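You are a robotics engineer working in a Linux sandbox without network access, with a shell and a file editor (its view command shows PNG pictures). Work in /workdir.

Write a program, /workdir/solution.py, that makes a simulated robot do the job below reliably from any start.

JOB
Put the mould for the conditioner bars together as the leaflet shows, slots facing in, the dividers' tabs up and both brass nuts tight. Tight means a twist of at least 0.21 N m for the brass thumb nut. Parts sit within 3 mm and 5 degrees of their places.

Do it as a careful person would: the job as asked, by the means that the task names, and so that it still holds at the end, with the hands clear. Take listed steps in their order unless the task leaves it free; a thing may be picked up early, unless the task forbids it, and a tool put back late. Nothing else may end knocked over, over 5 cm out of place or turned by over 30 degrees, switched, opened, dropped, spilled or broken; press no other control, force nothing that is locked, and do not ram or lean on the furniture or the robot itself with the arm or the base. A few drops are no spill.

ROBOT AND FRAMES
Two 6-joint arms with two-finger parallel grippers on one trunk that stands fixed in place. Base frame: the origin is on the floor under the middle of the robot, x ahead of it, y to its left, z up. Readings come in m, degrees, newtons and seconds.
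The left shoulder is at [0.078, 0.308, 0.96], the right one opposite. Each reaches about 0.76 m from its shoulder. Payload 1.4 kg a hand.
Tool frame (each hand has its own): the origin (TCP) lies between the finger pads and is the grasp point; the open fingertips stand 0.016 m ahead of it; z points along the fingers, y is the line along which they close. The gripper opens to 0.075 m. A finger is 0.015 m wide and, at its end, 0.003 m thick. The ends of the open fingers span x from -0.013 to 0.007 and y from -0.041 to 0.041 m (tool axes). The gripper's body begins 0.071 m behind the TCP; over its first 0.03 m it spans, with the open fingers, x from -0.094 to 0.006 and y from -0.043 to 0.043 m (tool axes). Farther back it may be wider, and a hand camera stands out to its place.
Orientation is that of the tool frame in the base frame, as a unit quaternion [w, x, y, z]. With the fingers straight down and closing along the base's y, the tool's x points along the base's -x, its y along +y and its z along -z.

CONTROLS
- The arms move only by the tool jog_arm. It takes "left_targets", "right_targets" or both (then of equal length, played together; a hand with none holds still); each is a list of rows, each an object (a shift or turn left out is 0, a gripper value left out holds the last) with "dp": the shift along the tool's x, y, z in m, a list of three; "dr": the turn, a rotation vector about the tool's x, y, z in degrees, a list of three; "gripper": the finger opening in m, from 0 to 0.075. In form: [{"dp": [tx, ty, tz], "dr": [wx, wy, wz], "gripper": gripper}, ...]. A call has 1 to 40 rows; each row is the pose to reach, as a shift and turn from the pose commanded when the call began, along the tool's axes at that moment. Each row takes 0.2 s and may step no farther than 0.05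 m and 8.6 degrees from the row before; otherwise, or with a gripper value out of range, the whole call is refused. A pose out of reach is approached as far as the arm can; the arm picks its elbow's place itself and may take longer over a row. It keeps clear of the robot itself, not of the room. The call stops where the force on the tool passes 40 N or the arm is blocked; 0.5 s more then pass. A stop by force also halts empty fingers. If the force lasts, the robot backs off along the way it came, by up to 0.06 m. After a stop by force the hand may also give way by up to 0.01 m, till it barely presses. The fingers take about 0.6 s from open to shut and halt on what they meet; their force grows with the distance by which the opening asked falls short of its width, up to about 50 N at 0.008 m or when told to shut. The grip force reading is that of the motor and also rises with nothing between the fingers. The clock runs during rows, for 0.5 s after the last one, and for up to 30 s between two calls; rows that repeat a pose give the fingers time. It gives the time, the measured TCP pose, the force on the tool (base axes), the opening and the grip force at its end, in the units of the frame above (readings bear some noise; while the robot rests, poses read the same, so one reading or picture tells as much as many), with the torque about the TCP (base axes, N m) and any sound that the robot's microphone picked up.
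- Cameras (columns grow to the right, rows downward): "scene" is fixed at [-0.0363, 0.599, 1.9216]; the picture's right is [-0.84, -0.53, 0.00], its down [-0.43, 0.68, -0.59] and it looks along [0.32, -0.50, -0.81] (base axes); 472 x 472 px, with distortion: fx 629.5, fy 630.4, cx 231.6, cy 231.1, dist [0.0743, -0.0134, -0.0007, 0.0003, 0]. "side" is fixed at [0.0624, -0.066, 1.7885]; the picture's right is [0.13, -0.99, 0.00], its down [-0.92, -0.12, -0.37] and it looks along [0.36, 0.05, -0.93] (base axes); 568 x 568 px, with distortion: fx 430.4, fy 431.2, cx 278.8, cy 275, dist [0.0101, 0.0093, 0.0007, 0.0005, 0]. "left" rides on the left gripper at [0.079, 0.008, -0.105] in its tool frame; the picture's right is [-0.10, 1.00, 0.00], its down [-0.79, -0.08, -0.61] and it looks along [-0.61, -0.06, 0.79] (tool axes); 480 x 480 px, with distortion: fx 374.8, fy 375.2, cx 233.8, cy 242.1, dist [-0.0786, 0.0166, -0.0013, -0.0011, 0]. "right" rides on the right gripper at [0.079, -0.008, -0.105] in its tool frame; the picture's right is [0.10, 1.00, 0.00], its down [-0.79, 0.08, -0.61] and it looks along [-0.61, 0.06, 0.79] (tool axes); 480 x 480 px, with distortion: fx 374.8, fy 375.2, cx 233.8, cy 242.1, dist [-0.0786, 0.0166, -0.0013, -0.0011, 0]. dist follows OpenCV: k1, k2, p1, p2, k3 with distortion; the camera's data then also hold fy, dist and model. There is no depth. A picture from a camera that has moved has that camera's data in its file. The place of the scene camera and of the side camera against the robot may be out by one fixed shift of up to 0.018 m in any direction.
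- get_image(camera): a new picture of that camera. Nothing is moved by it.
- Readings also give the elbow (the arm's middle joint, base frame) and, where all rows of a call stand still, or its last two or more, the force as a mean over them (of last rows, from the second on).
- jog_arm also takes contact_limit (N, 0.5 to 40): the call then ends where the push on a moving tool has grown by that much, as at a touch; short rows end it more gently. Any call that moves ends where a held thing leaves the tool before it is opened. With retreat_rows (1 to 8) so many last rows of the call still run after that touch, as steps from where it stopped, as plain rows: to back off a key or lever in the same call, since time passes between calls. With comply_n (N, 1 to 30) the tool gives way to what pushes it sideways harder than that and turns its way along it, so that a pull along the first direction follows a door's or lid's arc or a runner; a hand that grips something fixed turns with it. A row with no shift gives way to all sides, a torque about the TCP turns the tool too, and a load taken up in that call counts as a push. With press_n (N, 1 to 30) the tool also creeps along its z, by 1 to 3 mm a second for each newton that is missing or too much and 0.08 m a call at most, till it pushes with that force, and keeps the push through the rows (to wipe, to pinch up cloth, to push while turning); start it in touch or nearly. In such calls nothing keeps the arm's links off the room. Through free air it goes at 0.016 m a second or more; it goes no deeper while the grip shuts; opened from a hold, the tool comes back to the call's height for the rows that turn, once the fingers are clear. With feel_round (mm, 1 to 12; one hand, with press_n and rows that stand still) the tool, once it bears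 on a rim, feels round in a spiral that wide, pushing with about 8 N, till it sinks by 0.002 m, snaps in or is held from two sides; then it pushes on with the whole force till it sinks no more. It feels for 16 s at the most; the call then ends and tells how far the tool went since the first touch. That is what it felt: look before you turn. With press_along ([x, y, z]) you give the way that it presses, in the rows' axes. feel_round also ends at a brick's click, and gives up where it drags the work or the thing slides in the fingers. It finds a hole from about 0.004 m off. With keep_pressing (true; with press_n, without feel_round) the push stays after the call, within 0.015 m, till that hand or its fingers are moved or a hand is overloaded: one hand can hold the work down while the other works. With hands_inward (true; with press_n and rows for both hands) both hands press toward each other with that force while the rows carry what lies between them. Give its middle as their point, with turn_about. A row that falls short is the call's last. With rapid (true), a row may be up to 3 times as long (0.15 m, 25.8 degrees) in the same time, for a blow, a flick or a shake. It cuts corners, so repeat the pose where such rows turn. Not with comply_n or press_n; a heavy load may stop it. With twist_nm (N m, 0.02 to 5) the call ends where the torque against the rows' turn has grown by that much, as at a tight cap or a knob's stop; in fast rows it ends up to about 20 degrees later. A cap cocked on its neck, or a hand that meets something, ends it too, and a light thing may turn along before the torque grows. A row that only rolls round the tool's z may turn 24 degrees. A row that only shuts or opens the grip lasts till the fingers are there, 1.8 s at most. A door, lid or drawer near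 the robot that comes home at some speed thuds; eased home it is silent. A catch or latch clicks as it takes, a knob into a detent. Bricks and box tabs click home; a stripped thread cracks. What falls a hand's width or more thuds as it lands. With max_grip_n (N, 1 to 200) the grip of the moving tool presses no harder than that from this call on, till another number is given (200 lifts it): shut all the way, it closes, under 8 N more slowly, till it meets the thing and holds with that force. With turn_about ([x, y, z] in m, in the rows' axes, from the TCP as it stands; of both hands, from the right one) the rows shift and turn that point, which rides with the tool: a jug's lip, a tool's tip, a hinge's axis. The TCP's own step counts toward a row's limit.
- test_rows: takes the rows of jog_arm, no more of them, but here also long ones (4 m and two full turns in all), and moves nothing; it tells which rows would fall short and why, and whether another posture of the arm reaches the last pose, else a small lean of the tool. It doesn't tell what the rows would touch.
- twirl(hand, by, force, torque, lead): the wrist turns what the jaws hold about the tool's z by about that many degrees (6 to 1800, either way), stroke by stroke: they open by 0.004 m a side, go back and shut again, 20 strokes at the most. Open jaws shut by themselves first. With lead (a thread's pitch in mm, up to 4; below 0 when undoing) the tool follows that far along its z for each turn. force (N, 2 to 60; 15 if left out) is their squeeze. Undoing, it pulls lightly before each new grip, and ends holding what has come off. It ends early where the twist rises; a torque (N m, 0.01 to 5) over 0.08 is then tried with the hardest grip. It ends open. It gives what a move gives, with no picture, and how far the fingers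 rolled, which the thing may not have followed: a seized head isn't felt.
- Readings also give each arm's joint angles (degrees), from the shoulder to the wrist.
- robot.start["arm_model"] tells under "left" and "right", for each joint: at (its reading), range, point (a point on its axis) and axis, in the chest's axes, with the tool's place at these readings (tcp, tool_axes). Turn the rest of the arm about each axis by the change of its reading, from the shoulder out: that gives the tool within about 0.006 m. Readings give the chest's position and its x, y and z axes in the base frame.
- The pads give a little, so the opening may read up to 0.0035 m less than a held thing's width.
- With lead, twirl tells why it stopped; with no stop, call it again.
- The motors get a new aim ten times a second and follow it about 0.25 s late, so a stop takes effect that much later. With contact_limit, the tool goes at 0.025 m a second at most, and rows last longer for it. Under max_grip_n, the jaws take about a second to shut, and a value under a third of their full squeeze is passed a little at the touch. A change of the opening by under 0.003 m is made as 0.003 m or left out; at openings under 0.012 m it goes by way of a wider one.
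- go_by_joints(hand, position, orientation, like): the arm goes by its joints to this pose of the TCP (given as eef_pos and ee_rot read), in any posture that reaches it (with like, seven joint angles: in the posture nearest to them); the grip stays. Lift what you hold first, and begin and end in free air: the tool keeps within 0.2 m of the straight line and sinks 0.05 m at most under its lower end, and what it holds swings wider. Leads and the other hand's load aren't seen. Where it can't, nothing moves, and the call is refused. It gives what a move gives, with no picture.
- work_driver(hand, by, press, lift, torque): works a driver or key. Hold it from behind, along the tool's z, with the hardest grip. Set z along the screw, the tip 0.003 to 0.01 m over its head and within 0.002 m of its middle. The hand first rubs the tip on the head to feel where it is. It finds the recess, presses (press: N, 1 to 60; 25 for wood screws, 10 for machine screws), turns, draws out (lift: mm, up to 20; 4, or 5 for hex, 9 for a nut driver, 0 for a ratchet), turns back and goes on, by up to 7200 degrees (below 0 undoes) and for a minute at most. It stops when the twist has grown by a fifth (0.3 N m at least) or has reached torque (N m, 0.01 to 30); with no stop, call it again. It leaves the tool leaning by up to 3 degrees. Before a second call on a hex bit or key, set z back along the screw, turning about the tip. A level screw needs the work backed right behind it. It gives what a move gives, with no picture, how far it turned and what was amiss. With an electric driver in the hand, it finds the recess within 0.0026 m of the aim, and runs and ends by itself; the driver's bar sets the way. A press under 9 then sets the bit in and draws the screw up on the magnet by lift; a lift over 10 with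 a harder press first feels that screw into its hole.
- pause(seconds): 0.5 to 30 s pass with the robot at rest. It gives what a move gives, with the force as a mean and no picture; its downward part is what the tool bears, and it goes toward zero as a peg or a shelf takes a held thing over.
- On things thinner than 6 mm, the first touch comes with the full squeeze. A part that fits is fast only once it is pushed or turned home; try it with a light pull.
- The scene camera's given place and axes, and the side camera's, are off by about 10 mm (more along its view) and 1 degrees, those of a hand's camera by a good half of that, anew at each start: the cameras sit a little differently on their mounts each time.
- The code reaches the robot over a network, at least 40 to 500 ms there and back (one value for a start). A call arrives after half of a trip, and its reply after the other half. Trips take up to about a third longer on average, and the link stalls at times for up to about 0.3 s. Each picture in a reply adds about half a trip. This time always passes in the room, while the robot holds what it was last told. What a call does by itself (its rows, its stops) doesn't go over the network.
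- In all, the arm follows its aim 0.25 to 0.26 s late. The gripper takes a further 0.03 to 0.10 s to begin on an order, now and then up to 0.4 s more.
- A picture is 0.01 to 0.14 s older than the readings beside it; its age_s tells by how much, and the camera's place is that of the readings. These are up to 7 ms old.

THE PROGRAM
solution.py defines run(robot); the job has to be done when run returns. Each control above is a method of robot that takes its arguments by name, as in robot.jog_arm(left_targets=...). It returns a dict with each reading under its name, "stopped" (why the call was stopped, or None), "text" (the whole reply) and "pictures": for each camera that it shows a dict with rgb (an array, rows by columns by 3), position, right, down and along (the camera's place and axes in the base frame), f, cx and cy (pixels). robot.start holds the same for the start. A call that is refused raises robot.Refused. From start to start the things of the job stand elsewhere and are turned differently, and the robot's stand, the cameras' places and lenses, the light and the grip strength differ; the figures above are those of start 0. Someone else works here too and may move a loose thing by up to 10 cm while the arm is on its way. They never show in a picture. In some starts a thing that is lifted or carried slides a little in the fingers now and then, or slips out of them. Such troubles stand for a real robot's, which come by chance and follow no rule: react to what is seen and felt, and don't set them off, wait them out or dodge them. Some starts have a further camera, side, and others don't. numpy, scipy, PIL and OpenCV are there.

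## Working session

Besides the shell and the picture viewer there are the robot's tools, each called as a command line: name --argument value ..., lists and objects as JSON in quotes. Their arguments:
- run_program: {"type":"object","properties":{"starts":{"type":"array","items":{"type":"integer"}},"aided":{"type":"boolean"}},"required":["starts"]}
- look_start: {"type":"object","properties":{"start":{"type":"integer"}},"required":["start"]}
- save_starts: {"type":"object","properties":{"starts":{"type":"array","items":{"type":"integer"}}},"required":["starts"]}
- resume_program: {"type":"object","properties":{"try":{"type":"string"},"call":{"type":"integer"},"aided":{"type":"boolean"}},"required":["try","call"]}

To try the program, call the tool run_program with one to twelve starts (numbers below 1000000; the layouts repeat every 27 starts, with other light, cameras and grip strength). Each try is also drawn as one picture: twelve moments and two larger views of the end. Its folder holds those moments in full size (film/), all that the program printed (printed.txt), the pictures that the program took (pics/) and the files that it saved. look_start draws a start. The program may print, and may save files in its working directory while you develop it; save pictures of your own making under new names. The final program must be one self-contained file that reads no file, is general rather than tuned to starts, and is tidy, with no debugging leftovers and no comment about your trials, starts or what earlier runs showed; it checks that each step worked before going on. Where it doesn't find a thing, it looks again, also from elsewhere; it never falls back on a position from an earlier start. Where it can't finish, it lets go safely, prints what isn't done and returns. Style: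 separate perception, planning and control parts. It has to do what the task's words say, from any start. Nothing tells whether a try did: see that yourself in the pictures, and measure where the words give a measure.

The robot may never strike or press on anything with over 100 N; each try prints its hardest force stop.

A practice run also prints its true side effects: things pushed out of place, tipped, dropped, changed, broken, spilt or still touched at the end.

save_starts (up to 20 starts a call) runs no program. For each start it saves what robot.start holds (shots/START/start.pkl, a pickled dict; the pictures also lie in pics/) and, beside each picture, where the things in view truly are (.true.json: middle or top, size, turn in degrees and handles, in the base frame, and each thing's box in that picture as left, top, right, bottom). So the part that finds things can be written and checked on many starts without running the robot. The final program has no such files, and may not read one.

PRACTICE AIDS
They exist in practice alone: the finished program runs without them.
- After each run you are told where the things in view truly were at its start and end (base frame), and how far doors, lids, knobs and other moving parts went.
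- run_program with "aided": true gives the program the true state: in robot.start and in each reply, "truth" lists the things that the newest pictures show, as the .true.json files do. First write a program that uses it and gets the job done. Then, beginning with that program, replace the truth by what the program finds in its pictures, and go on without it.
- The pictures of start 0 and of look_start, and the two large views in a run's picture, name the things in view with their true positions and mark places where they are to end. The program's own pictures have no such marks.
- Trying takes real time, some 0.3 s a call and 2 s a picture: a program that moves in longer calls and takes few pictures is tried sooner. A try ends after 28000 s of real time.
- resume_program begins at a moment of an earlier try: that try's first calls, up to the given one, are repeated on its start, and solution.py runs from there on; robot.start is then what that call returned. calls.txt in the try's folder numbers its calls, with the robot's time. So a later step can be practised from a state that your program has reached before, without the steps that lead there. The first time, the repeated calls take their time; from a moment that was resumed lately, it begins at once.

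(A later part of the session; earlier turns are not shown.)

```bash
cd /workdir && cat src/c_picture.py src/d_estimate.py
```

```text
# ======================================================================================
# Perception: pictures and materials
# ======================================================================================

def blur(image, sigma):
    return cv2.GaussianBlur(image, (0, 0), sigma)


def sample(image, pixels, outside=0.0):
    """Bilinear values of an image at pixel positions (... x 2) of any shape."""
    flat = pixels.reshape(-1, 2).astype(np.float32)
    grid = np.resize(flat, (len(flat) // 1024 + 1, 1024, 2))
    values = cv2.remap(image, grid, None, cv2.INTER_LINEAR, borderValue=(outside,) * 4)
    return values.reshape((-1,) + image.shape[2:])[:len(flat)].reshape(
        pixels.shape[:-1] + image.shape[2:])


def above(value, threshold, softness):
    """A soft step from 0 to 1."""
    return np.clip(0.5 + (value - threshold) / (2 * softness), 0, 1)


def chroma(rgb):
    """The logarithms of red over green and of blue over green."""
    logs = np.log(rgb + 4)
    return logs[..., 0] - logs[..., 1], logs[..., 2] - logs[..., 1]


def white_samples(rgb):
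    """The chroma of some of the bright, nearly grey pixels."""
    small = cv2.resize(rgb, (60, 60), interpolation=cv2.INTER_AREA).astype(np.float32)
    red, blue = chroma(small)
    grey = ((small[..., 1] > 0.65 * np.percentile(small[..., 0], 92))
            & (abs(red - 0.04) < 0.12) & (abs(blue + 0.08) < 0.2))
    return np.c_[red[grey], blue[grey]]


class Picture:
    """A hand camera's picture, with the state of the arm that took it."""

    def __init__(self, shot, hand, joints, lag, opening, slot, white):
        self.rgb = shot["rgb"].astype(np.float32)
        self.focal = np.array([shot["f"], shot.get("fy", shot["f"])])
        self.centre = np.array([shot["cx"], shot["cy"]])
        self.distortion = np.array(shot.get("dist", np.zeros(5)), float)
        self.size = np.array(self.rgb.shape[1::-1])
        self.hand, self.joints, self.lag, self.opening = hand, joints, lag, opening
        self.slot = slot
        self.materials = self._classify(white)

    def _classify(self, white):
        """For each material, how much each pixel looks like it (0 to 1)."""
        soft = blur(self.rgb, 1.0)
        red, blue = chroma(soft)
        red, blue = red - float(white[0]), blue - float(white[1])
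        light = soft.mean(2) / np.percentile(soft[..., 0], 92)
        wood = red + 0.3 * blue - 0.12 * (light - 0.5)
        warm = above(-blue, 0.2, 0.06) * above(red, 0.13, 0.04)
        grey = above(-abs(blur(red, 1.5)), -0.12, 0.04) * above(-abs(blur(blue, 1.5)), -0.2, 0.06)
        speckle = blur(np.sqrt(cv2.cornerMinEigenVal(light, 7).clip(0)), 2.5)
        shade = cv2.morphologyEx(light, cv2.MORPH_OPEN, np.ones((5, 5)))
        rosy = above(red + blue, 0.2, 0.08)
        golden = above(-red - 0.36 * blue, 0.0, 0.04)
        green = above(-red - 0.1 * blue, 0.02, 0.08) * above(-blue, 0.2, 0.08)
        return {
            "pink": rosy * above(red, 0.22, 0.06),
            "green": green,
            "brass": golden * above(red, 0.08, 0.04) * above(-blue, 0.55, 0.1),
            "brown": warm * above(wood, 0.165, 0.04) * above(red, 0.24, 0.04) * (1 - rosy),
            "board": warm * above(-wood, -0.19, 0.04) * (1 - golden) * above(light, 0.3, 0.05),
            "dark": (above(-light, -0.44, 0.08) * above(red, -0.14, 0.04) * (1 - green)
                     * above(0.9 * (0.32 - light).clip(0) - red, -0.11, 0.04)),
            "granite": grey * above(-shade, -0.62, 0.12) * above(speckle, 0.009, 0.003),
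        }

    def project(self, points):
        """Pixels of points given in the camera's frame; far outside for those out of sight."""
        plane = points[..., :2] / np.maximum(points[..., 2:], 1e-6)
        plane = np.clip(plane, -1.5, 1.5)
        return self._distort(plane) * self.focal + self.centre

    def pixels_per_metre(self, points):
        """The Jacobian of the projection at each point."""
        pixels = self.project(points)
        return np.stack([(self.project(points + 1e-5 * axis) - pixels) / 1e-5
                         for axis in (X, Y, Z)], -1)

    def rays(self, pixels):
        """Unit directions, in the camera's frame, of pixels."""
        wanted = (pixels - self.centre) / self.focal
        plane = wanted
        for _ in range(5):
            plane = plane + wanted - self._distort(plane)
        return unit(np.concatenate([plane, np.ones_like(plane[..., :1])], -1))

    def _distort(self, plane):
        k1, k2, p1, p2, _ = self.distortion
        x, y = plane[..., 0], plane[..., 1]
        r2 = x * x + y * y
        gain = 1 + k1 * r2 + k2 * r2 * r2
        return np.stack([x * gain + 2 * p1 * x * y + p2 * (r2 + 2 * x * x),
                         y * gain + p1 * (r2 + 2 * y * y) + 2 * p2 * x * y], -1)

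    def shows(self, pixels, margin=6):
        return ((pixels > margin) & (pixels < self.size - 1 - margin)).all(-1)


def silhouette(picture, placed, margin=0):
    """Mask of the pixels that shapes, with their poses in the camera's frame, cover."""
    mask = np.zeros(picture.size[::-1], np.uint8)
    for shape, frame in placed:
        for solid in shape.solids:
            corners = carry(frame, solid.corners)
            if corners[:, 2].min() > -0.05 and corners[:, 2].max() > 0.01:
                pixels = np.rint(picture.project(corners)).astype(np.int32)
                cv2.fillConvexPoly(mask, cv2.convexHull(pixels), 1)
    return cv2.dilate(mask, np.ones((2 * margin + 1,) * 2, np.uint8)) > 0


def cast(placed, rays):
    """For rays from the origin, the range to the first solid and that solid's material.

    placed lists shapes with their poses in the frame of the rays.
    """
    ranges = np.full(len(rays), np.inf)
    materials = np.full(len(rays), "", dtype="U8")
    for shape, frame in placed:
        eye = -frame[:3, 3] @ frame[:3, :3]
        local = rays @ frame[:3, :3]
        for solid in shape.solids:
            reach = length(solid.centre - eye) ** 2 - solid.radius ** 2
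            near = np.flatnonzero(local @ (solid.centre - eye) > (np.sqrt(reach) if reach > 0 else -1))
            if not len(near):
                continue
            slope = local[near] @ solid.planes[:, :3].T + 1e-12
            crossing = -(solid.planes[:, :3] @ eye + solid.planes[:, 3]) / slope
            enter = np.where(slope < 0, crossing, -np.inf).max(1)
            leave = np.where(slope > 0, crossing, np.inf).min(1)
            hit = (enter < leave) & (enter > 0) & (enter < ranges[near])
            ranges[near[hit]], materials[near[hit]] = enter[hit], solid.material
    return ranges, materials


# ======================================================================================
# Perception: fitting a shape to a picture
# ======================================================================================

@dataclass
class Outline:
    """The visible edge points of a shape in a picture."""
    pixels: np.ndarray
    normals: np.ndarray
    motion: np.ndarray      # pixels per unit of the shape's twist, in the camera's axes
    inward: np.ndarray      # +1 or -1 where only that side is of the shape's material, else 0


@dataclass
class Fit:
    frame: np.ndarray           # the shape's pose in the camera's frame
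    information: np.ndarray     # inverse covariance that the picture adds to that pose
    count: int                  # edge points in sight
    edges: float                # share of them that lie on an edge of the picture
    contrast: float             # how well the outline parts the shape's colour from others
    surprise: float             # distance from the prior, in standard deviations
    colour: float = 0.0         # share of the visible faces that have the shape's colour


def trace(picture, shape, frame, others, most=260):
    """The outline of a shape at a pose in the camera's frame, with others in the way."""
    turn = frame[:3, :3]
    points = carry(frame, shape.points)
    facing = [-(unit(points) * (normals @ turn.T)).sum(1)
              for normals in (shape.normals_a, shape.normals_b)]
    bend = (shape.normals_a * shape.normals_b).sum(1)
    rounded = (bend > 0.9) & (bend < 0.9999)
    chosen = np.where(rounded, facing[0] * facing[1] < 0, np.maximum(*facing) > 0.06)
    chosen = np.flatnonzero(chosen & picture.shows(picture.project(points)))
    points = points[chosen]
    pixels = picture.project(points)
    per_metre = picture.pixels_per_metre(points)
    along = np.einsum("nij,nj->ni", per_metre, shape.tangents[chosen] @ turn.T)
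    normals = unit(along[:, ::-1] * (1, -1))
    foreshortening = length(along) * points[:, 2] / picture.focal[0]
    keep = np.flatnonzero(foreshortening > (np.arange(len(points)) * 0.618034) % 1 * 0.8 + 0.1)
    keep = keep[np.linspace(0, len(keep) - 1, min(len(keep), 4 * most)).astype(int)]
    placed = others + [(shape, frame)]
    keep = keep[cast(placed, unit(points[keep]))[0] > length(points[keep]) - 0.8 * MM]
    keep = keep[np.linspace(0, len(keep) - 1, min(len(keep), most)).astype(int)]
    beside = pixels[keep] + np.array([2.5, -2.5])[:, None, None] * normals[keep]
    rays = picture.rays(beside).reshape(-1, 3)
    own = (cast(placed, rays)[1] == shape.material).reshape(2, -1)
    covered = (cast(others, rays)[0].reshape(2, -1) < length(points[keep]) - 4 * MM).any(0)
    keep, own = keep[~covered], own[:, ~covered]
    lever = points[keep] - frame[:3, 3]
    motion = np.concatenate([per_metre[keep], np.cross(lever[:, None], per_metre[keep])], -1)
    return Outline(pixels[keep], normals[keep], motion, own[0] * 1.0 - own[1])


def search(score, spread, rounds, count=700):
    """Maximises a score of whitened parameters, with a unit normal prior, by shrinking clouds.

    score takes the candidates and the present cloud's root covariance.
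    """
    mean, root = np.zeros(len(spread)), spread
    for _ in range(rounds):
        cloud = mean + RANDOM.standard_normal((count, len(mean))) @ root.T
        cloud[0] = mean
        order = np.argsort((cloud ** 2).sum(1) / 2 - score(cloud, root))
        elite = cloud[order[:count // 25]]
        mean = cloud[order[0]]
        scatter = (elite - mean).T @ (elite - mean) / len(elite)
        root = np.linalg.cholesky(0.8 * scatter + 0.12 * root @ root.T)
    return mean


def align_by_colour(picture, material, outline, root, offset):
    """A coarse twist that lays the outline on the border of the material's colour."""
    border = np.flatnonzero(outline.inward)
    border = border[np.linspace(0, len(border) - 1, min(len(border), 90)).astype(int)]
    motion = outline.motion[border] @ root
    inward = outline.normals[border] * outline.inward[border, None]
    pixels = outline.pixels[border] - motion @ offset
    layers = {width: blur(picture.materials[material], width) for width in (1, 2, 4, 8)}

    def score(cloud, cloud_root):
        stray = np.sqrt(((motion @ cloud_root) ** 2).sum((1, 2)).mean())
        width = max(w for w in layers if w <= max(stray / 3, 1))
        moved = pixels + np.einsum("nij,cj->cni", motion, cloud)
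        step = (sample(layers[width], moved + (width + 1) * inward)
                - sample(layers[width], moved - (width + 1) * inward))
        return 120 * step.mean(1)

    return search(score, 1.4 * np.eye(6), 9)


def edge_profiles(picture, material, outline, reach):
    """Across each edge point, in half pixels: the picture's gradient, and the colour's step."""
    offsets = np.arange(-2 * reach - 4, 2 * reach + 5) / 2
    tangents = outline.normals[:, ::-1] * (1, -1)
    grid = (outline.pixels[:, None, None] + offsets[:, None, None] * outline.normals[:, None, None]
            + np.arange(-3, 3.1, 1.5)[:, None] * tangents[:, None, None])
    grid = np.clip(grid, 0, picture.size - 1)
    colours = sample(picture.rgb, grid).mean(2)
    change = colours[:, 6:-2] - colours[:, 2:-6] + colours[:, 5:-3] - colours[:, 3:-5]
    grey = change.mean(2)
    gradient = np.sqrt(grey ** 2 + 0.5 * ((change - grey[..., None]) ** 2).sum(2)) / 1.5
    share = sample(picture.materials[material], grid).mean(2)
    return gradient, (share[:, 8:] - share[:, :-8]) * outline.inward[:, None]


def align_by_edges(picture, material, outline, root, offset):
    """A twist, good to about a pixel, that lays the outline on the picture's edges."""
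    motion = np.einsum("ni,nij->nj", outline.normals, outline.motion) @ root
    stray = np.sqrt((motion ** 2).sum(1)).max()
    reach = int(np.clip(3 * stray, 4, 16))
    gradient, step = edge_profiles(picture, material, outline, reach)
    response = gradient / (gradient + 14) + 0.6 * step
    response = np.pad(response - response.mean(1, keepdims=True), ((0, 0), (1, 1)))
    rows = np.arange(len(motion))

    def score(cloud, _):
        columns = np.rint(2 * ((cloud - offset) @ motion.T + reach)).astype(int) + 1
        return min(1.0, 120 / len(rows)) * response[
            rows, np.clip(columns, 0, response.shape[1] - 1)].sum(1)

    narrow = np.linalg.inv(np.eye(6) / 2 + motion.T @ motion / len(rows) / (reach / 2.5) ** 2)
    return search(lambda cloud, r: score(cloud + offset, r) - cloud @ offset,
                  np.linalg.cholesky(narrow), 7) + offset


def nearest_edges(picture, material, outline):
    """For each edge point, the offset of the picture's edge near it and that edge's weight."""
    reach = 3
    gradient, step = edge_profiles(picture, material, outline, reach)
    offsets = np.arange(-2 * reach, 2 * reach + 1) / 2
    inner = gradient[:, 1:-1]
    peaks = (inner >= gradient[:, :-2]) & (inner > gradient[:, 2:])
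    merit = peaks * np.sqrt(inner) * np.exp(-offsets[1:-1] ** 2 / 6) * (1 + step[:, 1:-1].clip(0))
    best = merit.argmax(1) + 1
    before, peak, after = (gradient[np.arange(len(best)), best + k] for k in (-1, 0, 1))
    fraction = np.clip((before - after) / np.minimum(2 * (before + after - 2 * peak), -1e-6), -1, 1)
    return offsets[best] + fraction / 2, (merit.max(1) > 0) * above(peak, 11, 7)


def colour_share(picture, shape, frame, others):
    """The share of a shape's visible faces that have its material's colour."""
    points = carry(frame, shape.skin[::max(1, len(shape.skin) // 400)])
    points = points[picture.shows(picture.project(points))]
    ranges, materials = cast(others + [(shape, frame)], unit(points))
    seen = points[(ranges > length(points) - 0.5 * MM) & (materials == shape.material)]
    return sample(picture.materials[shape.material], picture.project(seen)).mean() if len(seen) else 0.0


def fit_outline(picture, material, tracer, frame, covariance):
    """Fits a pose, given its prior in the camera's frame and what traces the outline at a pose.

    Gives None if little of the outline shows.
    """
    root = np.linalg.cholesky(covariance)
    offset = np.zeros(6)
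    outline = tracer(frame)
    for _ in range(2):
        if (np.count_nonzero(outline.inward) < 10
                or ((outline.motion @ root) ** 2).sum((1, 2)).mean() < 4 ** 2):
            break
        before, offset = offset, align_by_colour(picture, material, outline, root, offset)
        jump = length(outline.motion @ root @ (offset - before)).mean()
        outline = tracer(twisted(frame, root @ offset))
        if jump < 8:
            break
    if len(outline.pixels) < 12:
        return None
    offset = align_by_edges(picture, material, outline, root, offset)
    for _ in range(2):
        outline = tracer(twisted(frame, root @ offset))
        if len(outline.pixels) < 12:
            return None
        motion = np.einsum("ni,nij->nj", outline.normals, outline.motion)
        misses, strengths = nearest_edges(picture, material, outline)
        design, wanted = motion @ root, misses + motion @ root @ offset
        for scale in (1.5, 1.0, 0.7, 0.7, 0.7):
            errors = wanted - design @ offset
            weights = strengths / (1 + (errors / scale) ** 2) ** 2
            weights *= min(1.0, 50 / max(weights.sum(), 1)) / 0.6 ** 2
            offset = np.linalg.solve(np.eye(6) + design.T * weights @ design,
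                                     design.T * weights @ wanted)
    step = edge_profiles(picture, material, outline, 0)[1][:, 0]
    return Fit(twisted(frame, root @ offset), motion.T * weights @ motion, len(errors),
               edges=(strengths * (abs(errors) < 1.0)).mean(),
               contrast=step.sum() / max(np.count_nonzero(outline.inward), 1),
               surprise=length(offset))


def fit_shape(picture, shape, frame, covariance, others):
    fit = fit_outline(picture, shape.material, lambda at: trace(picture, shape, at, others),
                      frame, covariance)
    if fit:
        fit.colour = colour_share(picture, shape, fit.frame, others)
    return fit


def trace_fingers(picture, tool):
    """The silhouette of both fingers, for the tool's pose in the camera's frame."""
    points, tangents, inward = [], [], []
    for s in (-1, 1):
        corners = (FINGER_OUTLINE * MM + picture.opening / 2 * Y) * (1, s, 1)
        for start, end, count in zip(corners, corners[1:], (30, 5, 3, 16, 20)):
            points += [start + (end - start) * t for t in np.linspace(0, 1, count + 4)[2:-2]]
            tangents += [end - start] * count
            inward += [s] * count
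    points = carry(tool, np.array(points))
    pixels, per_metre = picture.project(points), picture.pixels_per_metre(points)
    along = np.einsum("nij,nj->ni", per_metre, np.array(tangents) @ tool[:3, :3].T)
    lever = points - tool[:3, 3]
    motion = np.concatenate([per_metre, np.cross(lever[:, None], per_metre)], -1)
    keep = picture.shows(pixels)
    return Outline(pixels[keep], unit(along[:, ::-1] * (1, -1))[keep], motion[keep],
                   -np.array(inward, float)[keep])
# ======================================================================================
# Perception: the joint estimate of arms, cameras and parts
# ======================================================================================

PLAY = np.array([0.16, 0.1, 0.1, 0.1, 0.15, 0.12]) * DEG
JOINT_NOISE = np.array([0.07, 0.1, 0.1, 0.12, 0.12, 0.12]) * DEG
PICTURE_SLOTS = 30


def nominal_eye(hand):
    """A hand camera's designed pose in its tool frame."""
    eye = pose((0.0793, -0.0079, -0.1045), rot(np.array([-30.55, -27.75, 81.12]) * DEG))
    if hand == "left":
        eye = np.diag([1.0, -1, 1, 1]) @ eye @ np.diag([-1.0, 1, 1, 1])
    return eye


def spread(shift, turn):
    """Covariance of a twist from standard deviations in millimetres and degrees."""
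    return np.diag(np.r_[np.broadcast_to(shift, 3) * MM, np.broadcast_to(turn, 3) * DEG] ** 2)


def lever_matrix(offset):
    """Takes a twist about one point to the same twist about that point plus an offset."""
    return np.block([[np.eye(3), -skew(offset)], [np.zeros((3, 3)), np.eye(3)]])


def both(rotation):
    """Turns a twist."""
    return np.kron(np.eye(2), rotation[:3, :3])


@dataclass(eq=False)
class Body:
    """A part. Its pose is kept in its parent's frame: the room (None), a hand or the base."""
    shape: Shape
    frame: np.ndarray
    block: slice
    parent: object = None
    in_holder: bool = False
    seat: np.ndarray = None     # its place on the base, once it has been put there


@dataclass
class ArmState:
    """What is known of one arm. The slices point into the estimate's state."""
    kinematics: Kinematics
    eye: np.ndarray
    mount: slice
    offsets: slice
    flex: slice
    play: slice
    noise: slice
    joints: np.ndarray = None
    lag: np.ndarray = field(default_factory=lambda: np.zeros(6))
    opening: float = 0.075
    whites: list = field(default_factory=list)


class Estimate:
    """An extended Kalman filter over the arms' errors, the camera mounts and the parts.

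    A joint's true angle is its reading plus an offset, flex under the arm's weight, play
    that trails its last motion, and a rest that changes as it moves. Each of the latest
    pictures keeps its own copy of that rest.
    """

    def __init__(self):
        self.values, self.covariance = np.zeros(0), np.zeros((0, 0))
        self.bodies, self.spare_blocks, self.taken = [], [], 0
        self.arms = {hand: ArmState(
            Kinematics(hand), nominal_eye(hand),
            mount=self._grow(spread(6, 0.7)),
            offsets=self._grow(np.diag(np.array([1.3, 1.5, 1.8, 2.2, 2.2, 2.8]) * DEG) ** 2),
            flex=self._grow(np.diag(np.array([1e-3, 0.1, 0.1, 0.4, 0.4, 0.4]) * DEG) ** 2),
            play=self._grow(np.diag(PLAY / 2) ** 2),
            noise=self._grow(np.diag(JOINT_NOISE) ** 2)) for hand in HANDS}
        self.slots = [self._grow(np.zeros((6, 6))) for _ in range(PICTURE_SLOTS)]

    def _grow(self, covariance):
        start = len(self.values)
        self.values = np.r_[self.values, np.zeros(6)]
        self.covariance = np.pad(self.covariance, (0, 6))
        self.covariance[start:, start:] = covariance
        return slice(start, start + 6)

    def _restate(self, block, jacobian, added):
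        """Makes a block a linear function of the state, plus noise."""
        rows = jacobian @ self.covariance
        self.covariance[block], self.covariance[:, block] = rows, rows.T
        self.covariance[block, block] = rows @ jacobian.T + added

    def _select(self, block, matrix=np.eye(6)):
        out = np.zeros((6, len(self.values)))
        out[:, block] = matrix
        return out

    # ---- arms and cameras

    def note_joints(self, hand, joints):
        """Follows an arm to new readings of its joints."""
        arm = self.arms[hand]
        if arm.joints is not None:
            change = joints - arm.joints
            arm.lag = np.clip(arm.lag - np.where(abs(change) > 0.1 * DEG, change, 0) / PLAY, -1, 1)
            kept = np.exp(-abs(change) / (3 * DEG) - length(change) / (30 * DEG))
            self.values[arm.noise] *= kept
            self._restate(arm.noise, self._select(arm.noise, np.diag(kept)),
                          np.diag((1 - kept ** 2) * JOINT_NOISE ** 2))
        arm.joints = joints

    def joint_errors(self, hand, joints, lag, noise):
        arm, values = self.arms[hand], self.values
        return (values[arm.offsets] + values[arm.flex] * arm.kinematics.gravity_torque(joints)
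                + (PLAY + values[arm.play]) * lag + values[noise])

    def _tool(self, hand, picture=None, about=None):
        """A tool's true pose, now or at a picture, and its twist's Jacobian about a point."""
        arm = self.arms[hand]
        joints, lag, noise = ((picture.joints, picture.lag, picture.slot)
                              if picture and picture.hand == hand else (arm.joints, arm.lag, arm.noise))
        tool, axes, points = arm.kinematics.chain(joints + self.joint_errors(hand, joints, lag, noise))
        if about is None:
            return tool, None
        screws = np.vstack([np.cross(axes, about - points).T, axes.T])
        jacobian = self._select(arm.offsets, screws) + self._select(noise, screws)
        jacobian[:, arm.flex] = screws * arm.kinematics.gravity_torque(joints)
        jacobian[:, arm.play] = screws * lag
        return tool, jacobian

    def tool(self, hand):
        return self._tool(hand)[0]

    def camera(self, picture):
        return self._tool(picture.hand, picture)[0] @ self.arms[picture.hand].eye

    def add_picture(self, hand, shot):
        """Makes a Picture of a camera's reply."""
        arm = self.arms[hand]
        given = pose(shot["position"], np.column_stack([shot["right"], shot["down"], shot["along"]]))
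        self.note_joints(hand, arm.kinematics.solve(given @ inverse(nominal_eye(hand))))
        slot = self.slots[self.taken % PICTURE_SLOTS]
        self.taken += 1
        self.values[slot] = self.values[arm.noise]
        self._restate(slot, self._select(arm.noise), 0.1 * np.diag(JOINT_NOISE) ** 2)
        if len(arm.whites) < 12:
            arm.whites.append(white_samples(shot["rgb"]))
        whites = np.vstack(arm.whites + [[(0.04, -0.1)]])
        return Picture(shot, hand, arm.joints, arm.lag, arm.opening, slot, np.median(whites, 0))

    # ---- parts

    def _parent(self, parent, picture=None, about=None):
        if parent is None:
            return pose(), np.zeros((6, len(self.values)))
        if parent in HANDS:
            return self._tool(parent, picture, about)
        return self.where(parent), None if about is None else self._jacobian(parent, picture, about)

    def where(self, body, picture=None):
        """A part's pose in the room."""
        return self._parent(body.parent, picture)[0] @ body.frame

    def _jacobian(self, body, picture, about):
        parent, jacobian = self._parent(body.parent, picture, about)
        own = lever_matrix(about - (parent @ body.frame)[:3, 3]) @ both(parent)
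        return jacobian + self._select(body.block, own)

    def add_body(self, shape, frame, covariance):
        block = self.spare_blocks.pop() if self.spare_blocks else self._grow(covariance)
        body = Body(shape, frame, block)
        self.bodies.append(body)
        self.assume(body, None, frame, covariance)
        return body

    def forget(self, body):
        self.bodies.remove(body)
        self.spare_blocks.append(body.block)

    def assume(self, body, parent, frame, covariance):
        """Starts afresh with a part's pose in a parent's frame."""
        body.parent, body.frame = parent, frame
        self._restate(body.block, np.zeros((6, len(self.values))), covariance)

    def reparent(self, body, parent):
        """Lets a part ride with another parent from now on."""
        world = self.where(body)
        frame, jacobian = self._parent(parent, None, world[:3, 3])
        relative = both(frame).T @ (self._jacobian(body, None, world[:3, 3]) - jacobian)
        self._restate(body.block, relative, 0)
        body.parent, body.frame = parent, inverse(frame) @ world

    def loosen(self, body, covariance):
        """Allows for a part having moved, along its parent's axes."""
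        self.covariance[body.block, body.block] += covariance

    def _correct(self, change):
        self.values += change
        for arm in self.arms.values():
            arm.eye = twisted(arm.eye, change[arm.mount])
        for body in self.bodies:
            body.frame = twisted(body.frame, change[body.block])

    def snapshot(self):
        """What restore needs to take back the measurements accepted from now on."""
        return (self.values.copy(), self.covariance.copy(), [arm.eye for arm in self.arms.values()],
                [(body, body.frame) for body in self.bodies])

    def restore(self, snapshot):
        self.values, self.covariance = snapshot[0].copy(), snapshot[1].copy()
        for arm, eye in zip(self.arms.values(), snapshot[2]):
            arm.eye = eye
        for body, frame in snapshot[3]:
            body.frame = frame

    # ---- measurements

    def gripper(self, picture):
        """The fingers and the palm, with their poses in a picture's camera frame."""
        from_tool = inverse(self.arms[picture.hand].eye)
        return [(finger, from_tool @ pose(s * picture.opening / 2 * Y))
                for finger, s in zip(FINGERS, (-1, 1))] + [(PALM, from_tool)]

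    def scenery(self, picture, without=None):
        """The gripper and the parts, with their poses in a picture's camera frame."""
        to_camera = inverse(self.camera(picture))
        placed = self.gripper(picture)
        for body in self.bodies:
            frame = to_camera @ self.where(body, picture)
            placed += [(body.shape, frame)] * (body is not without) + [(HOLDER, frame)] * body.in_holder
        return placed

    def relative(self, picture, body):
        """A part's pose in a picture's camera frame, and the Jacobian of its twist there.

        In place of a part, None stands for the camera's own tool.
        """
        arm = self.arms[picture.hand]
        tool = self._tool(picture.hand, picture)[0]
        camera = tool @ arm.eye
        world = self.where(body, picture) if body else tool
        point = world[:3, 3]
        jacobian = -self._select(arm.mount, lever_matrix(point - camera[:3, 3]) @ both(tool))
        if body:
            jacobian += (self._jacobian(body, picture, point)
                         - self._tool(picture.hand, picture, point)[1])
        return inverse(camera) @ world, both(camera).T @ jacobian

    def _prior(self, jacobian):
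        return jacobian @ self.covariance @ jacobian.T + spread(0.15, 0.1)

    def fit(self, picture, body):
        """Fits a part to a picture, without changing the estimate."""
        frame, jacobian = self.relative(picture, body)
        return fit_shape(picture, body.shape, frame, self._prior(jacobian),
                         self.scenery(picture, body))

    def fit_fingers(self, picture):
        frame, jacobian = self.relative(picture, None)
        return fit_outline(picture, "dark", lambda at: trace_fingers(picture, at), frame,
                           self._prior(jacobian))

    def accept(self, picture, body, fit):
        """Takes a fit into the estimate."""
        frame, jacobian = self.relative(picture, body)
        prior = self._prior(jacobian)
        gain = self.covariance @ jacobian.T @ np.linalg.inv(prior)
        target = twisted(frame, jacobian @ gain @ twist_between(frame, fit.frame))
        self._correct(gain @ twist_between(frame, fit.frame))
        self._correct(gain @ twist_between(self.relative(picture, body)[0], target))
        posterior = np.linalg.solve(np.eye(6) + prior @ fit.information, prior)
        self.covariance -= gain @ (prior - posterior) @ gain.T
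        self.covariance = (self.covariance + self.covariance.T) / 2
```

```bash
cd /workdir && cat src/e_detect.py src/f_paths.py src/h_arm.py
```

```text
# ======================================================================================
# Perception: finding parts anywhere on the table
# ======================================================================================

class Grid:
    """A raster over the table; rows run along x and columns along y."""

    def __init__(self, cell, low=(0.18, -0.80), high=(0.88, 0.66)):
        self.cell, self.low = cell, np.array(low)
        self.shape = tuple(np.ceil((np.array(high) - low) / cell).astype(int))
        self.points = np.stack(np.indices(self.shape), -1) * cell + self.low

    def index(self, points):
        """Row and column of the cell that each point lies over."""
        cells = np.rint((points[..., :2] - self.low) / self.cell).astype(int)
        return cells[..., 0].clip(0, self.shape[0] - 1), cells[..., 1].clip(0, self.shape[1] - 1)

    def fill(self, image, corners, value):
        """Paints the convex outline of points into a raster."""
        cells = np.rint((corners[:, 1::-1] - self.low[::-1]) / self.cell * 16).astype(np.int32)
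        cv2.fillConvexPoly(image, cv2.convexHull(cells), value, cv2.LINE_8, 4)


MAP = Grid(2.5 * MM)
FLIP_X, FLIP_Z = turns(0, np.pi), turns(2, np.pi)
UPRIGHT, ON_BACK, ON_FACE = np.eye(3), turns(0, np.pi / 2), turns(0, -np.pi / 2)

# The ways in which each shape can rest on a level surface, in groups that look alike from afar.
RESTS = {
    BASE: [[UPRIGHT]],
    SIDE: [[UPRIGHT, FLIP_Z], [ON_BACK, FLIP_Z @ ON_BACK, ON_FACE, FLIP_Z @ ON_FACE]],
    WALL: [[UPRIGHT], [ON_BACK, FLIP_Z @ ON_BACK]],
    DIVIDER: [[UPRIGHT], [ON_BACK], [FLIP_Z @ ON_BACK]],
    BAR: [[UPRIGHT, FLIP_X, ON_BACK, ON_FACE]],
    NUT: [[UPRIGHT, FLIP_X] + [turns(2, yaw * DEG) @ turns(1, tilt * DEG)
                               for tilt in (53, 90) for yaw in range(0, 360, 30)]],
}


def resting(shape, rotation, centre, level):
    """The pose of a shape, turned so, with its middle over a point and its foot on a level."""
    return pose(np.r_[centre[:2] - (rotation @ shape.centre)[:2],
                      level - (shape.corners @ rotation[2]).min()], rotation)


def plan_view(picture, camera, layers, z):
    """A picture's layers as they fall on a level plane over the table."""
    coarse = MAP.points[::4, ::4]
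    points = carry(inverse(camera), np.dstack([coarse, np.full(coarse.shape[:2], z)]))
    pixels = picture.project(points).astype(np.float32)
    pixels = cv2.warpAffine(pixels, np.diag([4.0, 4.0, 1])[:2], MAP.shape[::-1],
                            borderValue=(-1e4, -1e4))
    return cv2.remap(layers, pixels, None, cv2.INTER_LINEAR)


class Evidence:
    """For each spot over the table, the share of pictures that show a material there.

    Parts that are known already explain their own colour, and hide what lies behind them.
    """

    def __init__(self, estimate, pictures, material):
        self.views, self.levels = [], {}
        for picture in pictures:
            colour = picture.materials[material]
            known = estimate.scenery(picture)[3:]
            explained = silhouette(picture, [k for k in known if k[0].material == material], 2)
            clear = ~silhouette(picture, estimate.gripper(picture), 6) & ~explained
            clear &= ~silhouette(picture, known) | (colour > 0.5)
            self.views.append((picture, estimate.camera(picture),
                               np.dstack([colour * clear, clear]).astype(np.float32)))

    def sums(self, z):
        return sum(plan_view(*view, z) for view in self.views)

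    def at(self, z):
        key = round(z / (4 * MM))
        if key not in self.levels:
            sums = self.sums(key * 4 * MM)
            self.levels[key] = sums[..., 0] / (sums[..., 1] + 0.3)
        return self.levels[key]


def footprint_kernel(shape, rotation, height):
    """Weights that favour a shape's section at a height over its foot, and not its surround."""
    half = int((shape.radius + 16 * MM) / MAP.cell)
    fine = (np.stack(np.indices((4 * half + 2,) * 2), -1) - 2 * half - 0.5) * MAP.cell / 2
    points = carry(inverse(resting(shape, rotation, np.zeros(2), 0)),
                   np.dstack([fine, np.full(fine.shape[:2], height)]))
    inside = np.minimum.reduce([solid.depth(points) for solid in shape.solids
                                if solid.material == shape.material]) < 0.5 * MM
    if shape is BASE:
        inside &= shape.depth(points + 3 * MM * Z) > 0
    inside = cv2.resize(inside.astype(np.float32), (2 * half + 1,) * 2, interpolation=cv2.INTER_AREA)
    grown = [cv2.dilate(inside, np.ones((k, k), np.uint8)) > 0.1 for k in (3, 9)]
    surround = grown[1] & ~grown[0]
    return (inside / inside.sum() - 0.6 * surround / surround.sum()).astype(np.float32)


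def candidates(evidence, shape, rotation, level, count):
    """The best matches of a resting shape as (score, middle, yaw)."""
    tall = np.ptp(shape.corners @ rotation[2])
    heights = ([(SLAB_TOP - 1) * MM] if shape is BASE else [0.7 * tall] if tall < 0.025
               else [0.35 * tall, 0.62 * tall, 0.9 * tall])
    layers = [evidence.at(level + height) for height in heights]
    rows, columns = np.nonzero(np.min(layers, 0) > 0.25)
    if not len(rows):
        return []
    kernels = [footprint_kernel(shape, rotation, height) for height in heights]
    half = len(kernels[0]) // 2
    window = np.s_[max(rows.min() - half, 0):rows.max() + half,
                   max(columns.min() - half, 0):columns.max() + half]
    yaws = [0] if shape is NUT else np.arange(0, 180, 3 if shape.radius > 0.1 else 6)
    scores = []
    for yaw in yaws:
        spin = cv2.getRotationMatrix2D((half, half), float(yaw), 1)
        scores.append(np.mean([
            cv2.filter2D(layer[window], -1, cv2.warpAffine(kernel, spin, kernel.shape),
                         borderType=cv2.BORDER_CONSTANT)
            for layer, kernel in zip(layers, kernels)], 0))
    best, found = np.max(scores, 0), []
    for _ in range(count):
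        row, column = np.unravel_index(best.argmax(), best.shape)
        found.append((best[row, column], MAP.points[window][row, column],
                      yaws[np.argmax([s[row, column] for s in scores])] * DEG))
        cv2.circle(best, (int(column), int(row)), 7, -1.0, -1)
    return found


def convincing(fit):
    """Whether a fit shows that the part is there."""
    return (fit is not None and fit.count >= 25 and fit.edges > 0.42 and fit.colour > 0.4
            and fit.surprise < 5.5)


def merit(fit):
    """How well a fit explains its picture, from about -0.5 to 1."""
    return (fit.edges + fit.colour + fit.contrast - 1.0) / 2 - 0.004 * fit.surprise ** 2


class Finder:
    """Finds parts in sets of pictures and enters them in the estimate."""

    def __init__(self, estimate):
        self.estimate = estimate
        self.boards = np.zeros(MAP.shape, bool)

    def map_boards(self, pictures):
        """Notes where the wooden boards lie; parts on them count as board."""
        sums = Evidence(self.estimate, pictures, "board").sums(BOARD_Z)
        wood = (sums[..., 0] > 0.5 * sums[..., 1]) & (sums[..., 1] > 0.5)
        wood = cv2.morphologyEx(wood.astype(np.uint8), cv2.MORPH_OPEN, np.ones((7, 7), np.uint8))
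        count, labels = cv2.connectedComponents(cv2.dilate(wood, np.ones((13, 13), np.uint8)))
        boards = np.zeros(MAP.shape, np.uint8)
        for label in range(1, count):
            points = MAP.points[(labels == label) & (wood > 0)].astype(np.float32)
            if len(points) * MAP.cell ** 2 > 0.012:
                MAP.fill(boards, cv2.boxPoints(cv2.minAreaRect(points)), 1)
        self.boards = boards > 0

    def support(self, shape, rotation, centre):
        """The level that a shape's middle rests over, and whether it may straddle an edge."""
        points = carry(resting(shape, rotation, centre, 0), shape.skin)
        share = self.boards[MAP.index(points)].mean()
        return TABLE_Z + (BOARD_Z - TABLE_Z) * above(share, 0.45, 0.25), 0.01 < share < 0.99

    def best_views(self, body, pictures, count):
        """The pictures that show the most of a part."""
        def size(picture):
            frame = self.estimate.relative(picture, body)[0]
            points = carry(frame, body.shape.skin[::len(body.shape.skin) // 60])
            points = points[picture.shows(picture.project(points))]
            clear = cast(self.estimate.scenery(picture, body), unit(points))[0] > length(points)
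            return (1 / length(points[clear])).sum()

        sizes = np.array([size(picture) for picture in pictures])
        return [pictures[k] for k in np.argsort(-sizes)[:count] if sizes[k] > 0.2 * sizes.max()]

    def confirm(self, body, pictures):
        """Takes a part's convincing fits into the estimate; gives the mean merit of all fits."""
        merits, weights = [0.0], [5.0]
        for picture in pictures:
            fit = self.estimate.fit(picture, body)
            if convincing(fit):
                self.estimate.accept(picture, body, fit)
            if fit:
                merits.append(merit(fit))
                weights.append(np.sqrt(fit.count) * 4)
        return np.average(merits, weights=weights)

    def best_pose(self, body, guesses, pictures):
        """Tries (pose, covariance) guesses for a part; gives the best one's merit and its guess."""
        saved = self.estimate.snapshot()
        merits = np.zeros(len(guesses))
        alive = range(len(guesses))
        for views, survivors in ((1, 6), (4, 1))[len(guesses) <= 6:]:
            self.estimate.assume(body, None, *guesses[alive[0]])
            chosen = self.best_views(body, pictures, views)
            for k in alive:
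                self.estimate.assume(body, None, *guesses[k])
                merits[k] = self.confirm(body, chosen) - 0.01 * (k > 0)
                self.estimate.restore(saved)
            alive = sorted(alive, key=lambda k: -merits[k])[:survivors]
        return merits[alive[0]], guesses[alive[0]]

    def guesses(self, shape, rotations, centre, yaw):
        """Poses, with their covariances, for a shape that rests about there."""
        out = []
        for rotation in rotations:
            rotation = turns(2, yaw) @ rotation
            level, straddles = self.support(shape, rotation, centre)
            if shape is BASE:
                level, covariance = TABLE_Z, spread((12, 12, 0.5), (0.1, 0.1, 3))
            elif shape is NUT:
                lying = abs(rotation[2, 2]) < 0.9
                covariance = spread((4, 4, 3 if straddles else 1.5),
                                    (9, 9, 12) if lying or straddles else 2)
            else:
                covariance = spread((4, 4, 3), (5, 5, 4)) if straddles else spread((4, 4, 1), (1, 1, 4))
            out.append((resting(shape, rotation, centre, level), covariance))
        return out

    def find(self, shape, pictures, least=0.33):
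        """Adds the best instance of a shape that the estimate doesn't hold yet, if there is one."""
        evidence = Evidence(self.estimate, pictures, shape.material)
        level = TABLE_Z if shape is BASE else BOARD_Z - 2 * MM
        options = [(score, rotations, centre, yaw) for rotations in RESTS[shape]
                   for score, centre, yaw in candidates(evidence, shape, rotations[0], level, 3)]
        options = sorted([option for option in options if option[0] > 0.12], key=lambda o: -o[0])
        body = self.estimate.add_body(shape, pose(), spread(1, 1))
        best_merit, best = least, None
        for _, rotations, centre, yaw in options[:4]:
            body.in_holder = shape is DIVIDER and rotations[0] is UPRIGHT
            quality, guess = self.best_pose(body, self.guesses(shape, rotations, centre, yaw), pictures)
            if quality > best_merit:
                best_merit, best = quality, (guess, body.in_holder)
            if best_merit > 0.55:
                break
        if best is None:
            self.estimate.forget(body)
            return None
        self.estimate.assume(body, None, *best[0])
        body.in_holder = best[1]
        body.merit = self.confirm(body, self.best_views(body, pictures, 5))
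        return body
# ======================================================================================
# Planning: free space, paths and viewpoints
# ======================================================================================

def thin_out(points, cell):
    """One of the points in each cube of a lattice."""
    return points[np.unique(np.floor(points / cell), axis=0, return_index=True)[1]]


FINGER_POINTS = [np.vstack([finger.corners, thin_out(finger.points, 4 * MM),
                            thin_out(finger.skin, 9 * MM)]) for finger in FINGERS]
WRIST = Shape("wrist", "dark", [Solid(block((-82, -6), (-38, 38), (-205, -110)), "dark")],
              spacing=8 * MM)
CAMERA_BOX = np.array(list(itertools.product((-1, 0, 1), repeat=3))) * 17 * MM


def hand_points(eye, opening):
    """Points all over a gripper with its wrist and camera, in the tool frame."""
    stalk = np.linspace((0, 0, -0.12), eye[:3, 3] - 0.02 * Z, 8)
    return np.vstack([FINGER_POINTS[0] - opening / 2 * Y, FINGER_POINTS[1] + opening / 2 * Y,
                      PALM.corners, PALM.skin, WRIST.corners, WRIST.skin, stalk,
                      carry(eye, CAMERA_BOX - 12 * MM * Z)])


class Obstacles:
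    """The table's contents as height maps, for telling how clear of them points are."""

    GRID = Grid(2 * MM)
    MARGINS = np.array([2, 4, 8, 14, 24]) * MM

    def __init__(self, boards, backdrop, placed):
        grid = self.GRID
        on_board = cv2.dilate(boards.astype(np.uint8), np.ones((3, 3)))[MAP.index(grid.points)]
        self.ground = np.where(on_board, BOARD_Z, TABLE_Z)
        behind = grid.points[..., 0] - backdrop[MAP.index(grid.points[0])[1]]
        heights = np.where(behind > 0, TABLE_Z + 0.03 + 3 * behind, 0).astype(np.float32)
        solids = [carry(frame, solid.corners) for shape, frame in placed for solid in shape.solids]
        self.things = np.zeros(grid.shape, np.float32)
        for corners in sorted(solids, key=lambda corners: corners[:, 2].max()):
            grid.fill(self.things, corners, float(corners[:, 2].max()))
        heights = np.maximum(heights, self.things)
        sizes = 2 * np.rint(self.MARGINS / grid.cell).astype(int) + 1
        self.grown = np.stack([cv2.dilate(heights, cv2.getStructuringElement(cv2.MORPH_ELLIPSE, (k, k)))
                               for k in sizes], -1)

    def clearance(self, frames, points, floor_weight=1.0):
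        """For each frame, about how far its points stay from everything; 24 mm at most.

        The distance to the table or a board counts floor_weight times.
        """
        out = []
        for start in range(0, len(frames), 200):
            world = carry(frames[start:start + 200], points).astype(np.float32)
            cells = self.GRID.index(world)
            gaps = (world[..., 2:] - self.grown[cells]).min(1)
            out.append(np.minimum(np.minimum(gaps, self.MARGINS).max(1),
                                  floor_weight * (world[..., 2] - self.ground[cells]).min(1)))
        return np.concatenate(out + [[]])


def backdrop_line(boards, placed):
    """For each column of the map, the x from which on nothing is known to be free.

    The leaflet and whatever else stands behind the work lies beyond this line.
    """
    covered = boards.astype(np.uint8)
    for shape, frame in placed:
        MAP.fill(covered, carry(frame, shape.corners), 1)
    farthest = (covered * MAP.points[..., 0]).max(0).astype(np.float32)
    return np.maximum(cv2.dilate(farthest[None], np.ones((1, 61)))[0] + 0.045, 0.6)


def straight(start, end, step=8 * MM):
    """Tool poses along a straight line, without the first."""
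    twist = twist_between(start, end)
    count = int(max(length(twist[:3]) / step, length(twist[3:]) / (2.5 * DEG))) + 1
    return np.array([twisted(start, twist * k / count) for k in range(1, count + 1)])


def swept(start, end, step=2.5 * DEG):
    """Joint angles along a straight line in joint space, without the first."""
    return np.linspace(start, end, int(abs(end - start).max() / step) + 2)[1:]


def raised(kinematics, tool, height):
    """Joint angles on the way up by a height, drawn in toward the shoulder where need be."""
    inward = unit((kinematics.origin - tool[:3, 3]) * (1, 1, 0))
    path = [kinematics.solve(tool)]
    for lift in np.linspace(0, height, int(height / 0.01) + 1)[1:]:
        options = kinematics.solve(shifted(tool, lift * Z + np.outer(np.linspace(0, 0.1, 51), inward)))
        fine = joint_room(options) > min(joint_room(path[0]), 4 * DEG) - 1e-3
        if not fine.any():
            return None
        path.append(options[fine.argmax()])


def plan_path(kinematics, obstacles, points, start, goal):
    """The lowest way up, across and down between two postures that keeps the points clear."""
    def clearances(path):
        return obstacles.clearance(kinematics.tool(path), points)

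    ends = []
    for joints in (start, goal):
        lifts = [raised(kinematics, kinematics.tool(joints), height)
                 for height in (0, 0.02, 0.04, 0.07, 0.1, 0.13, 0.17)]
        ends.append([lift for lift in lifts if lift is not None])
    wanted = min(14 * MM, *clearances(np.array([start, goal])))
    best, best_clearance = None, -np.inf
    for up, down in sorted(itertools.product(*ends), key=lambda pair: len(pair[0]) + len(pair[1])):
        across = swept(up[-1], down[-1])
        if length(kinematics.tool(up[-1])[:3, 3] - kinematics.tool(down[-1])[:3, 3]) > 0.03:
            wanted = 14 * MM
        clearance = clearances(across).min()
        if clearance > best_clearance:
            best, best_clearance = np.vstack([up[1:], across, down[::-1][1:]]), clearance
        if clearance > wanted - 0.1 * MM:
            break
    return best if best_clearance > 1 * MM else None


def view_postures(kinematics, eye, target, distances, elevations=(88, 72, 56, 42)):
    """Postures whose camera has a point in the open part of its picture.

    Gives the joint angles, the tool poses and the directions of sight.
    """
    tilt = turns(0, 17 * DEG)
    distance, elevation, azimuth, roll = np.array(list(itertools.product(
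        distances, elevations, range(0, 360, 30), range(0, 360, 20)))).T
    sight = turns(2, azimuth * DEG) @ turns(1, (90 + elevation) * DEG)
    cameras = pose(target - distance[:, None] * sight[..., 2], sight @ turns(2, roll * DEG) @ tilt.T)
    tools = cameras @ inverse(eye)
    joints = kinematics.solve(tools)
    fine = joint_room(joints) > 5 * DEG
    return joints[fine], tools[fine], sight[fine, :, 2]
# ======================================================================================
# Control: one soft arm
# ======================================================================================

FRICTION = np.array([0.42, 1.3, 0.85, 0.85, 0.85, 0.85]) * DEG
SAG = np.array([0.08, 0.1, 0.35, 0, 0, 0]) * DEG
ARRIVED = np.array([0.12, 0.35, 0.35, 0.15, 0.15, 0.3]) * DEG
WIDE_OPEN = 0.075


class Trouble(Exception):
    """A step can't go on as planned."""


class Arm:
    """Moves an arm along joint paths. Each joint is led by the angle that its friction holds
    back, which is learnt from where the moves end.

    Joint angles given to its methods are true ones, as the estimate has them.
    """

    def __init__(self, robot, hand, estimate):
        self.robot, self.hand, self.estimate = robot, hand, estimate
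        self.state = estimate.arms[hand]
        self.kinematics = self.state.kinematics
        self.lead = np.stack([-SAG, FRICTION], 1)
        self.lead_doubt = np.array([np.diag([f, 0.3 * f]) ** 2 for f in FRICTION])
        self.grip = WIDE_OPEN
        self.read(robot.start)
        self.command = self.reading.copy()

    # ---- readings

    def read(self, reply):
        """Takes in a reply; the tool's place is read more finely than the joints."""
        joints = np.delete(reply[f"{self.hand}_joint angles"], 2) * DEG
        tool, axes, points = self.kinematics.chain(joints)
        lever = np.cross(axes, tool[:3, 3] - points)
        miss = np.array(reply[f"{self.hand}_eef_pos"]) - tool[:3, 3]
        self.reading = joints + lever @ np.linalg.solve(lever.T @ lever + 0.01 * np.eye(3), miss)
        self.estimate.note_joints(self.hand, self.reading)
        self.state.opening = reply[f"{self.hand}_grip_width"]
        self.reply = reply

    @property
    def errors(self):
        return self.estimate.joint_errors(self.hand, self.state.joints, self.state.lag,
                                          self.state.noise)

    @property
    def joints(self):
        return self.state.joints + self.errors

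    @property
    def tool(self):
        return self.estimate.tool(self.hand)

    def picture(self):
        shot = self.robot.get_image(camera=self.hand)["pictures"][self.hand]
        return self.estimate.add_picture(self.hand, shot)

    # ---- commands

    def rows(self, commands):
        """jog_arm's rows that lead from the standing command through joint commands."""
        relative = inverse(self.kinematics.tool(self.command)) @ self.kinematics.tool(commands)
        return [{"dp": frame[:3, 3].tolist(), "dr": (rotvec(frame) / DEG).tolist(),
                 "gripper": float(self.grip)} for frame in relative]

    def send(self, commands, **options):
        """Plays joint commands, one to a row; steps too long for a row are divided."""
        steps, last = [], self.command
        for command in np.clip(commands, JOINT_LOW, JOINT_HIGH):
            twist = twist_between(*self.kinematics.tool(np.array([last, command])))
            count = int(max(length(twist[:3]) / 0.045, length(twist[3:]) / (8 * DEG))) + 1
            steps += list(np.linspace(last, command, count + 1)[1:])
            last = command
        for start in range(0, len(steps), 40):
            part = np.array(steps[start:start + 40])
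            self.read(self.robot.jog_arm(**{f"{self.hand}_targets": self.rows(part)}, **options))
            self.command = part[-1]
            if self.reply["stopped"] or "out of reach" in self.reply["text"]:
                self.lose_command()
                return False
        return True

    def lose_command(self):
        """After a stop, the standing command is only known to lie near the readings."""
        self.command = self.reading.copy()
        self.lead_doubt[:, 0, 0] += FRICTION ** 2

    def as_read(self, path):
        """The readings at which the arm truly has these joint angles."""
        state = self.state
        steps = np.diff(np.vstack([self.joints, path]), axis=0)
        out, lag = [], state.lag
        for joints, step in zip(path, steps):
            lag = np.clip(lag - step / (0.5 * PLAY), -1, 1)
            out.append(joints - self.estimate.joint_errors(self.hand, joints, lag, state.noise))
        return np.array(out)

    def follow(self, path, pace=0.035, free=True, wait=2):
        """Moves along a joint path at up to pace metres a row, then eases the joints' drive.

        A move that may end in a touch isn't free, and teaches nothing about friction.
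        """
        goals = self.as_read(path)
        tools = self.kinematics.tool(np.vstack([self.reading, goals]))
        cost = np.maximum(length(np.diff(tools[:, :3, 3], axis=0)), 0.3 * length(
            rotvec(tools[1:, :3, :3] @ np.swapaxes(tools[:-1, :3, :3], 1, 2))))
        travelled = np.r_[0, np.cumsum(cost + 1e-9)]
        count = int(travelled[-1] / pace) + 1
        marks = np.linspace(0, 1, count + 1)
        if count > 3:
            marks = np.interp(np.linspace(0, 1, count + 3), [0, 2 / (count + 2), count / (count + 2), 1],
                              [0, 1 / count, 1 - 1 / count, 1])
        goals = np.array([np.interp(marks * travelled[-1], travelled, column)
                          for column in np.vstack([self.reading, goals]).T]).T
        drive, drives = np.zeros(6), []
        for step in np.diff(goals, axis=0):
            drive = np.clip(drive + step / (0.08 * DEG), -1, 1)
            drives.append(drive)
        commands = goals[1:] + self.lead[:, 0] + self.lead[:, 1] * np.array(drives)
        for waypoint in goals[1:-1]:
            self.estimate.note_joints(self.hand, waypoint) if count > 3 else None
        start = self.reading
        done = self.send(np.vstack([commands, [commands[-1]] * wait, [goals[-1] + self.lead[:, 0]]]))
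        if done and free:
            self.learn(commands[-1], drive, (self.reading - start) * drive > 0.5 * DEG)
        self.last_move = (start, goals[-1], commands[-1], drive, self.reading, count)
        return done

    def learn(self, command, drive, moved):
        """Updates each moved joint's lead from how far it stayed behind its command."""
        for j in np.flatnonzero(moved & (abs(drive) == 1)):
            row = np.array([1, drive[j]])
            doubt = self.lead_doubt[j] + np.diag([0.04, 0.02]) ** 2 * DEG ** 2
            gain = doubt @ row / (row @ doubt @ row + (0.25 * FRICTION[j]) ** 2)
            miss = command[j] - self.reading[j] - row @ self.lead[j]
            self.lead[j] += gain * np.clip(miss, -2 * FRICTION[j], 2 * FRICTION[j])
            self.lead_doubt[j] = doubt - np.outer(gain, row @ doubt)

    def set_grip(self, opening, **options):
        """Moves only the fingers."""
        self.grip = opening
        self.send(np.array([self.command] * 2), **options)
```

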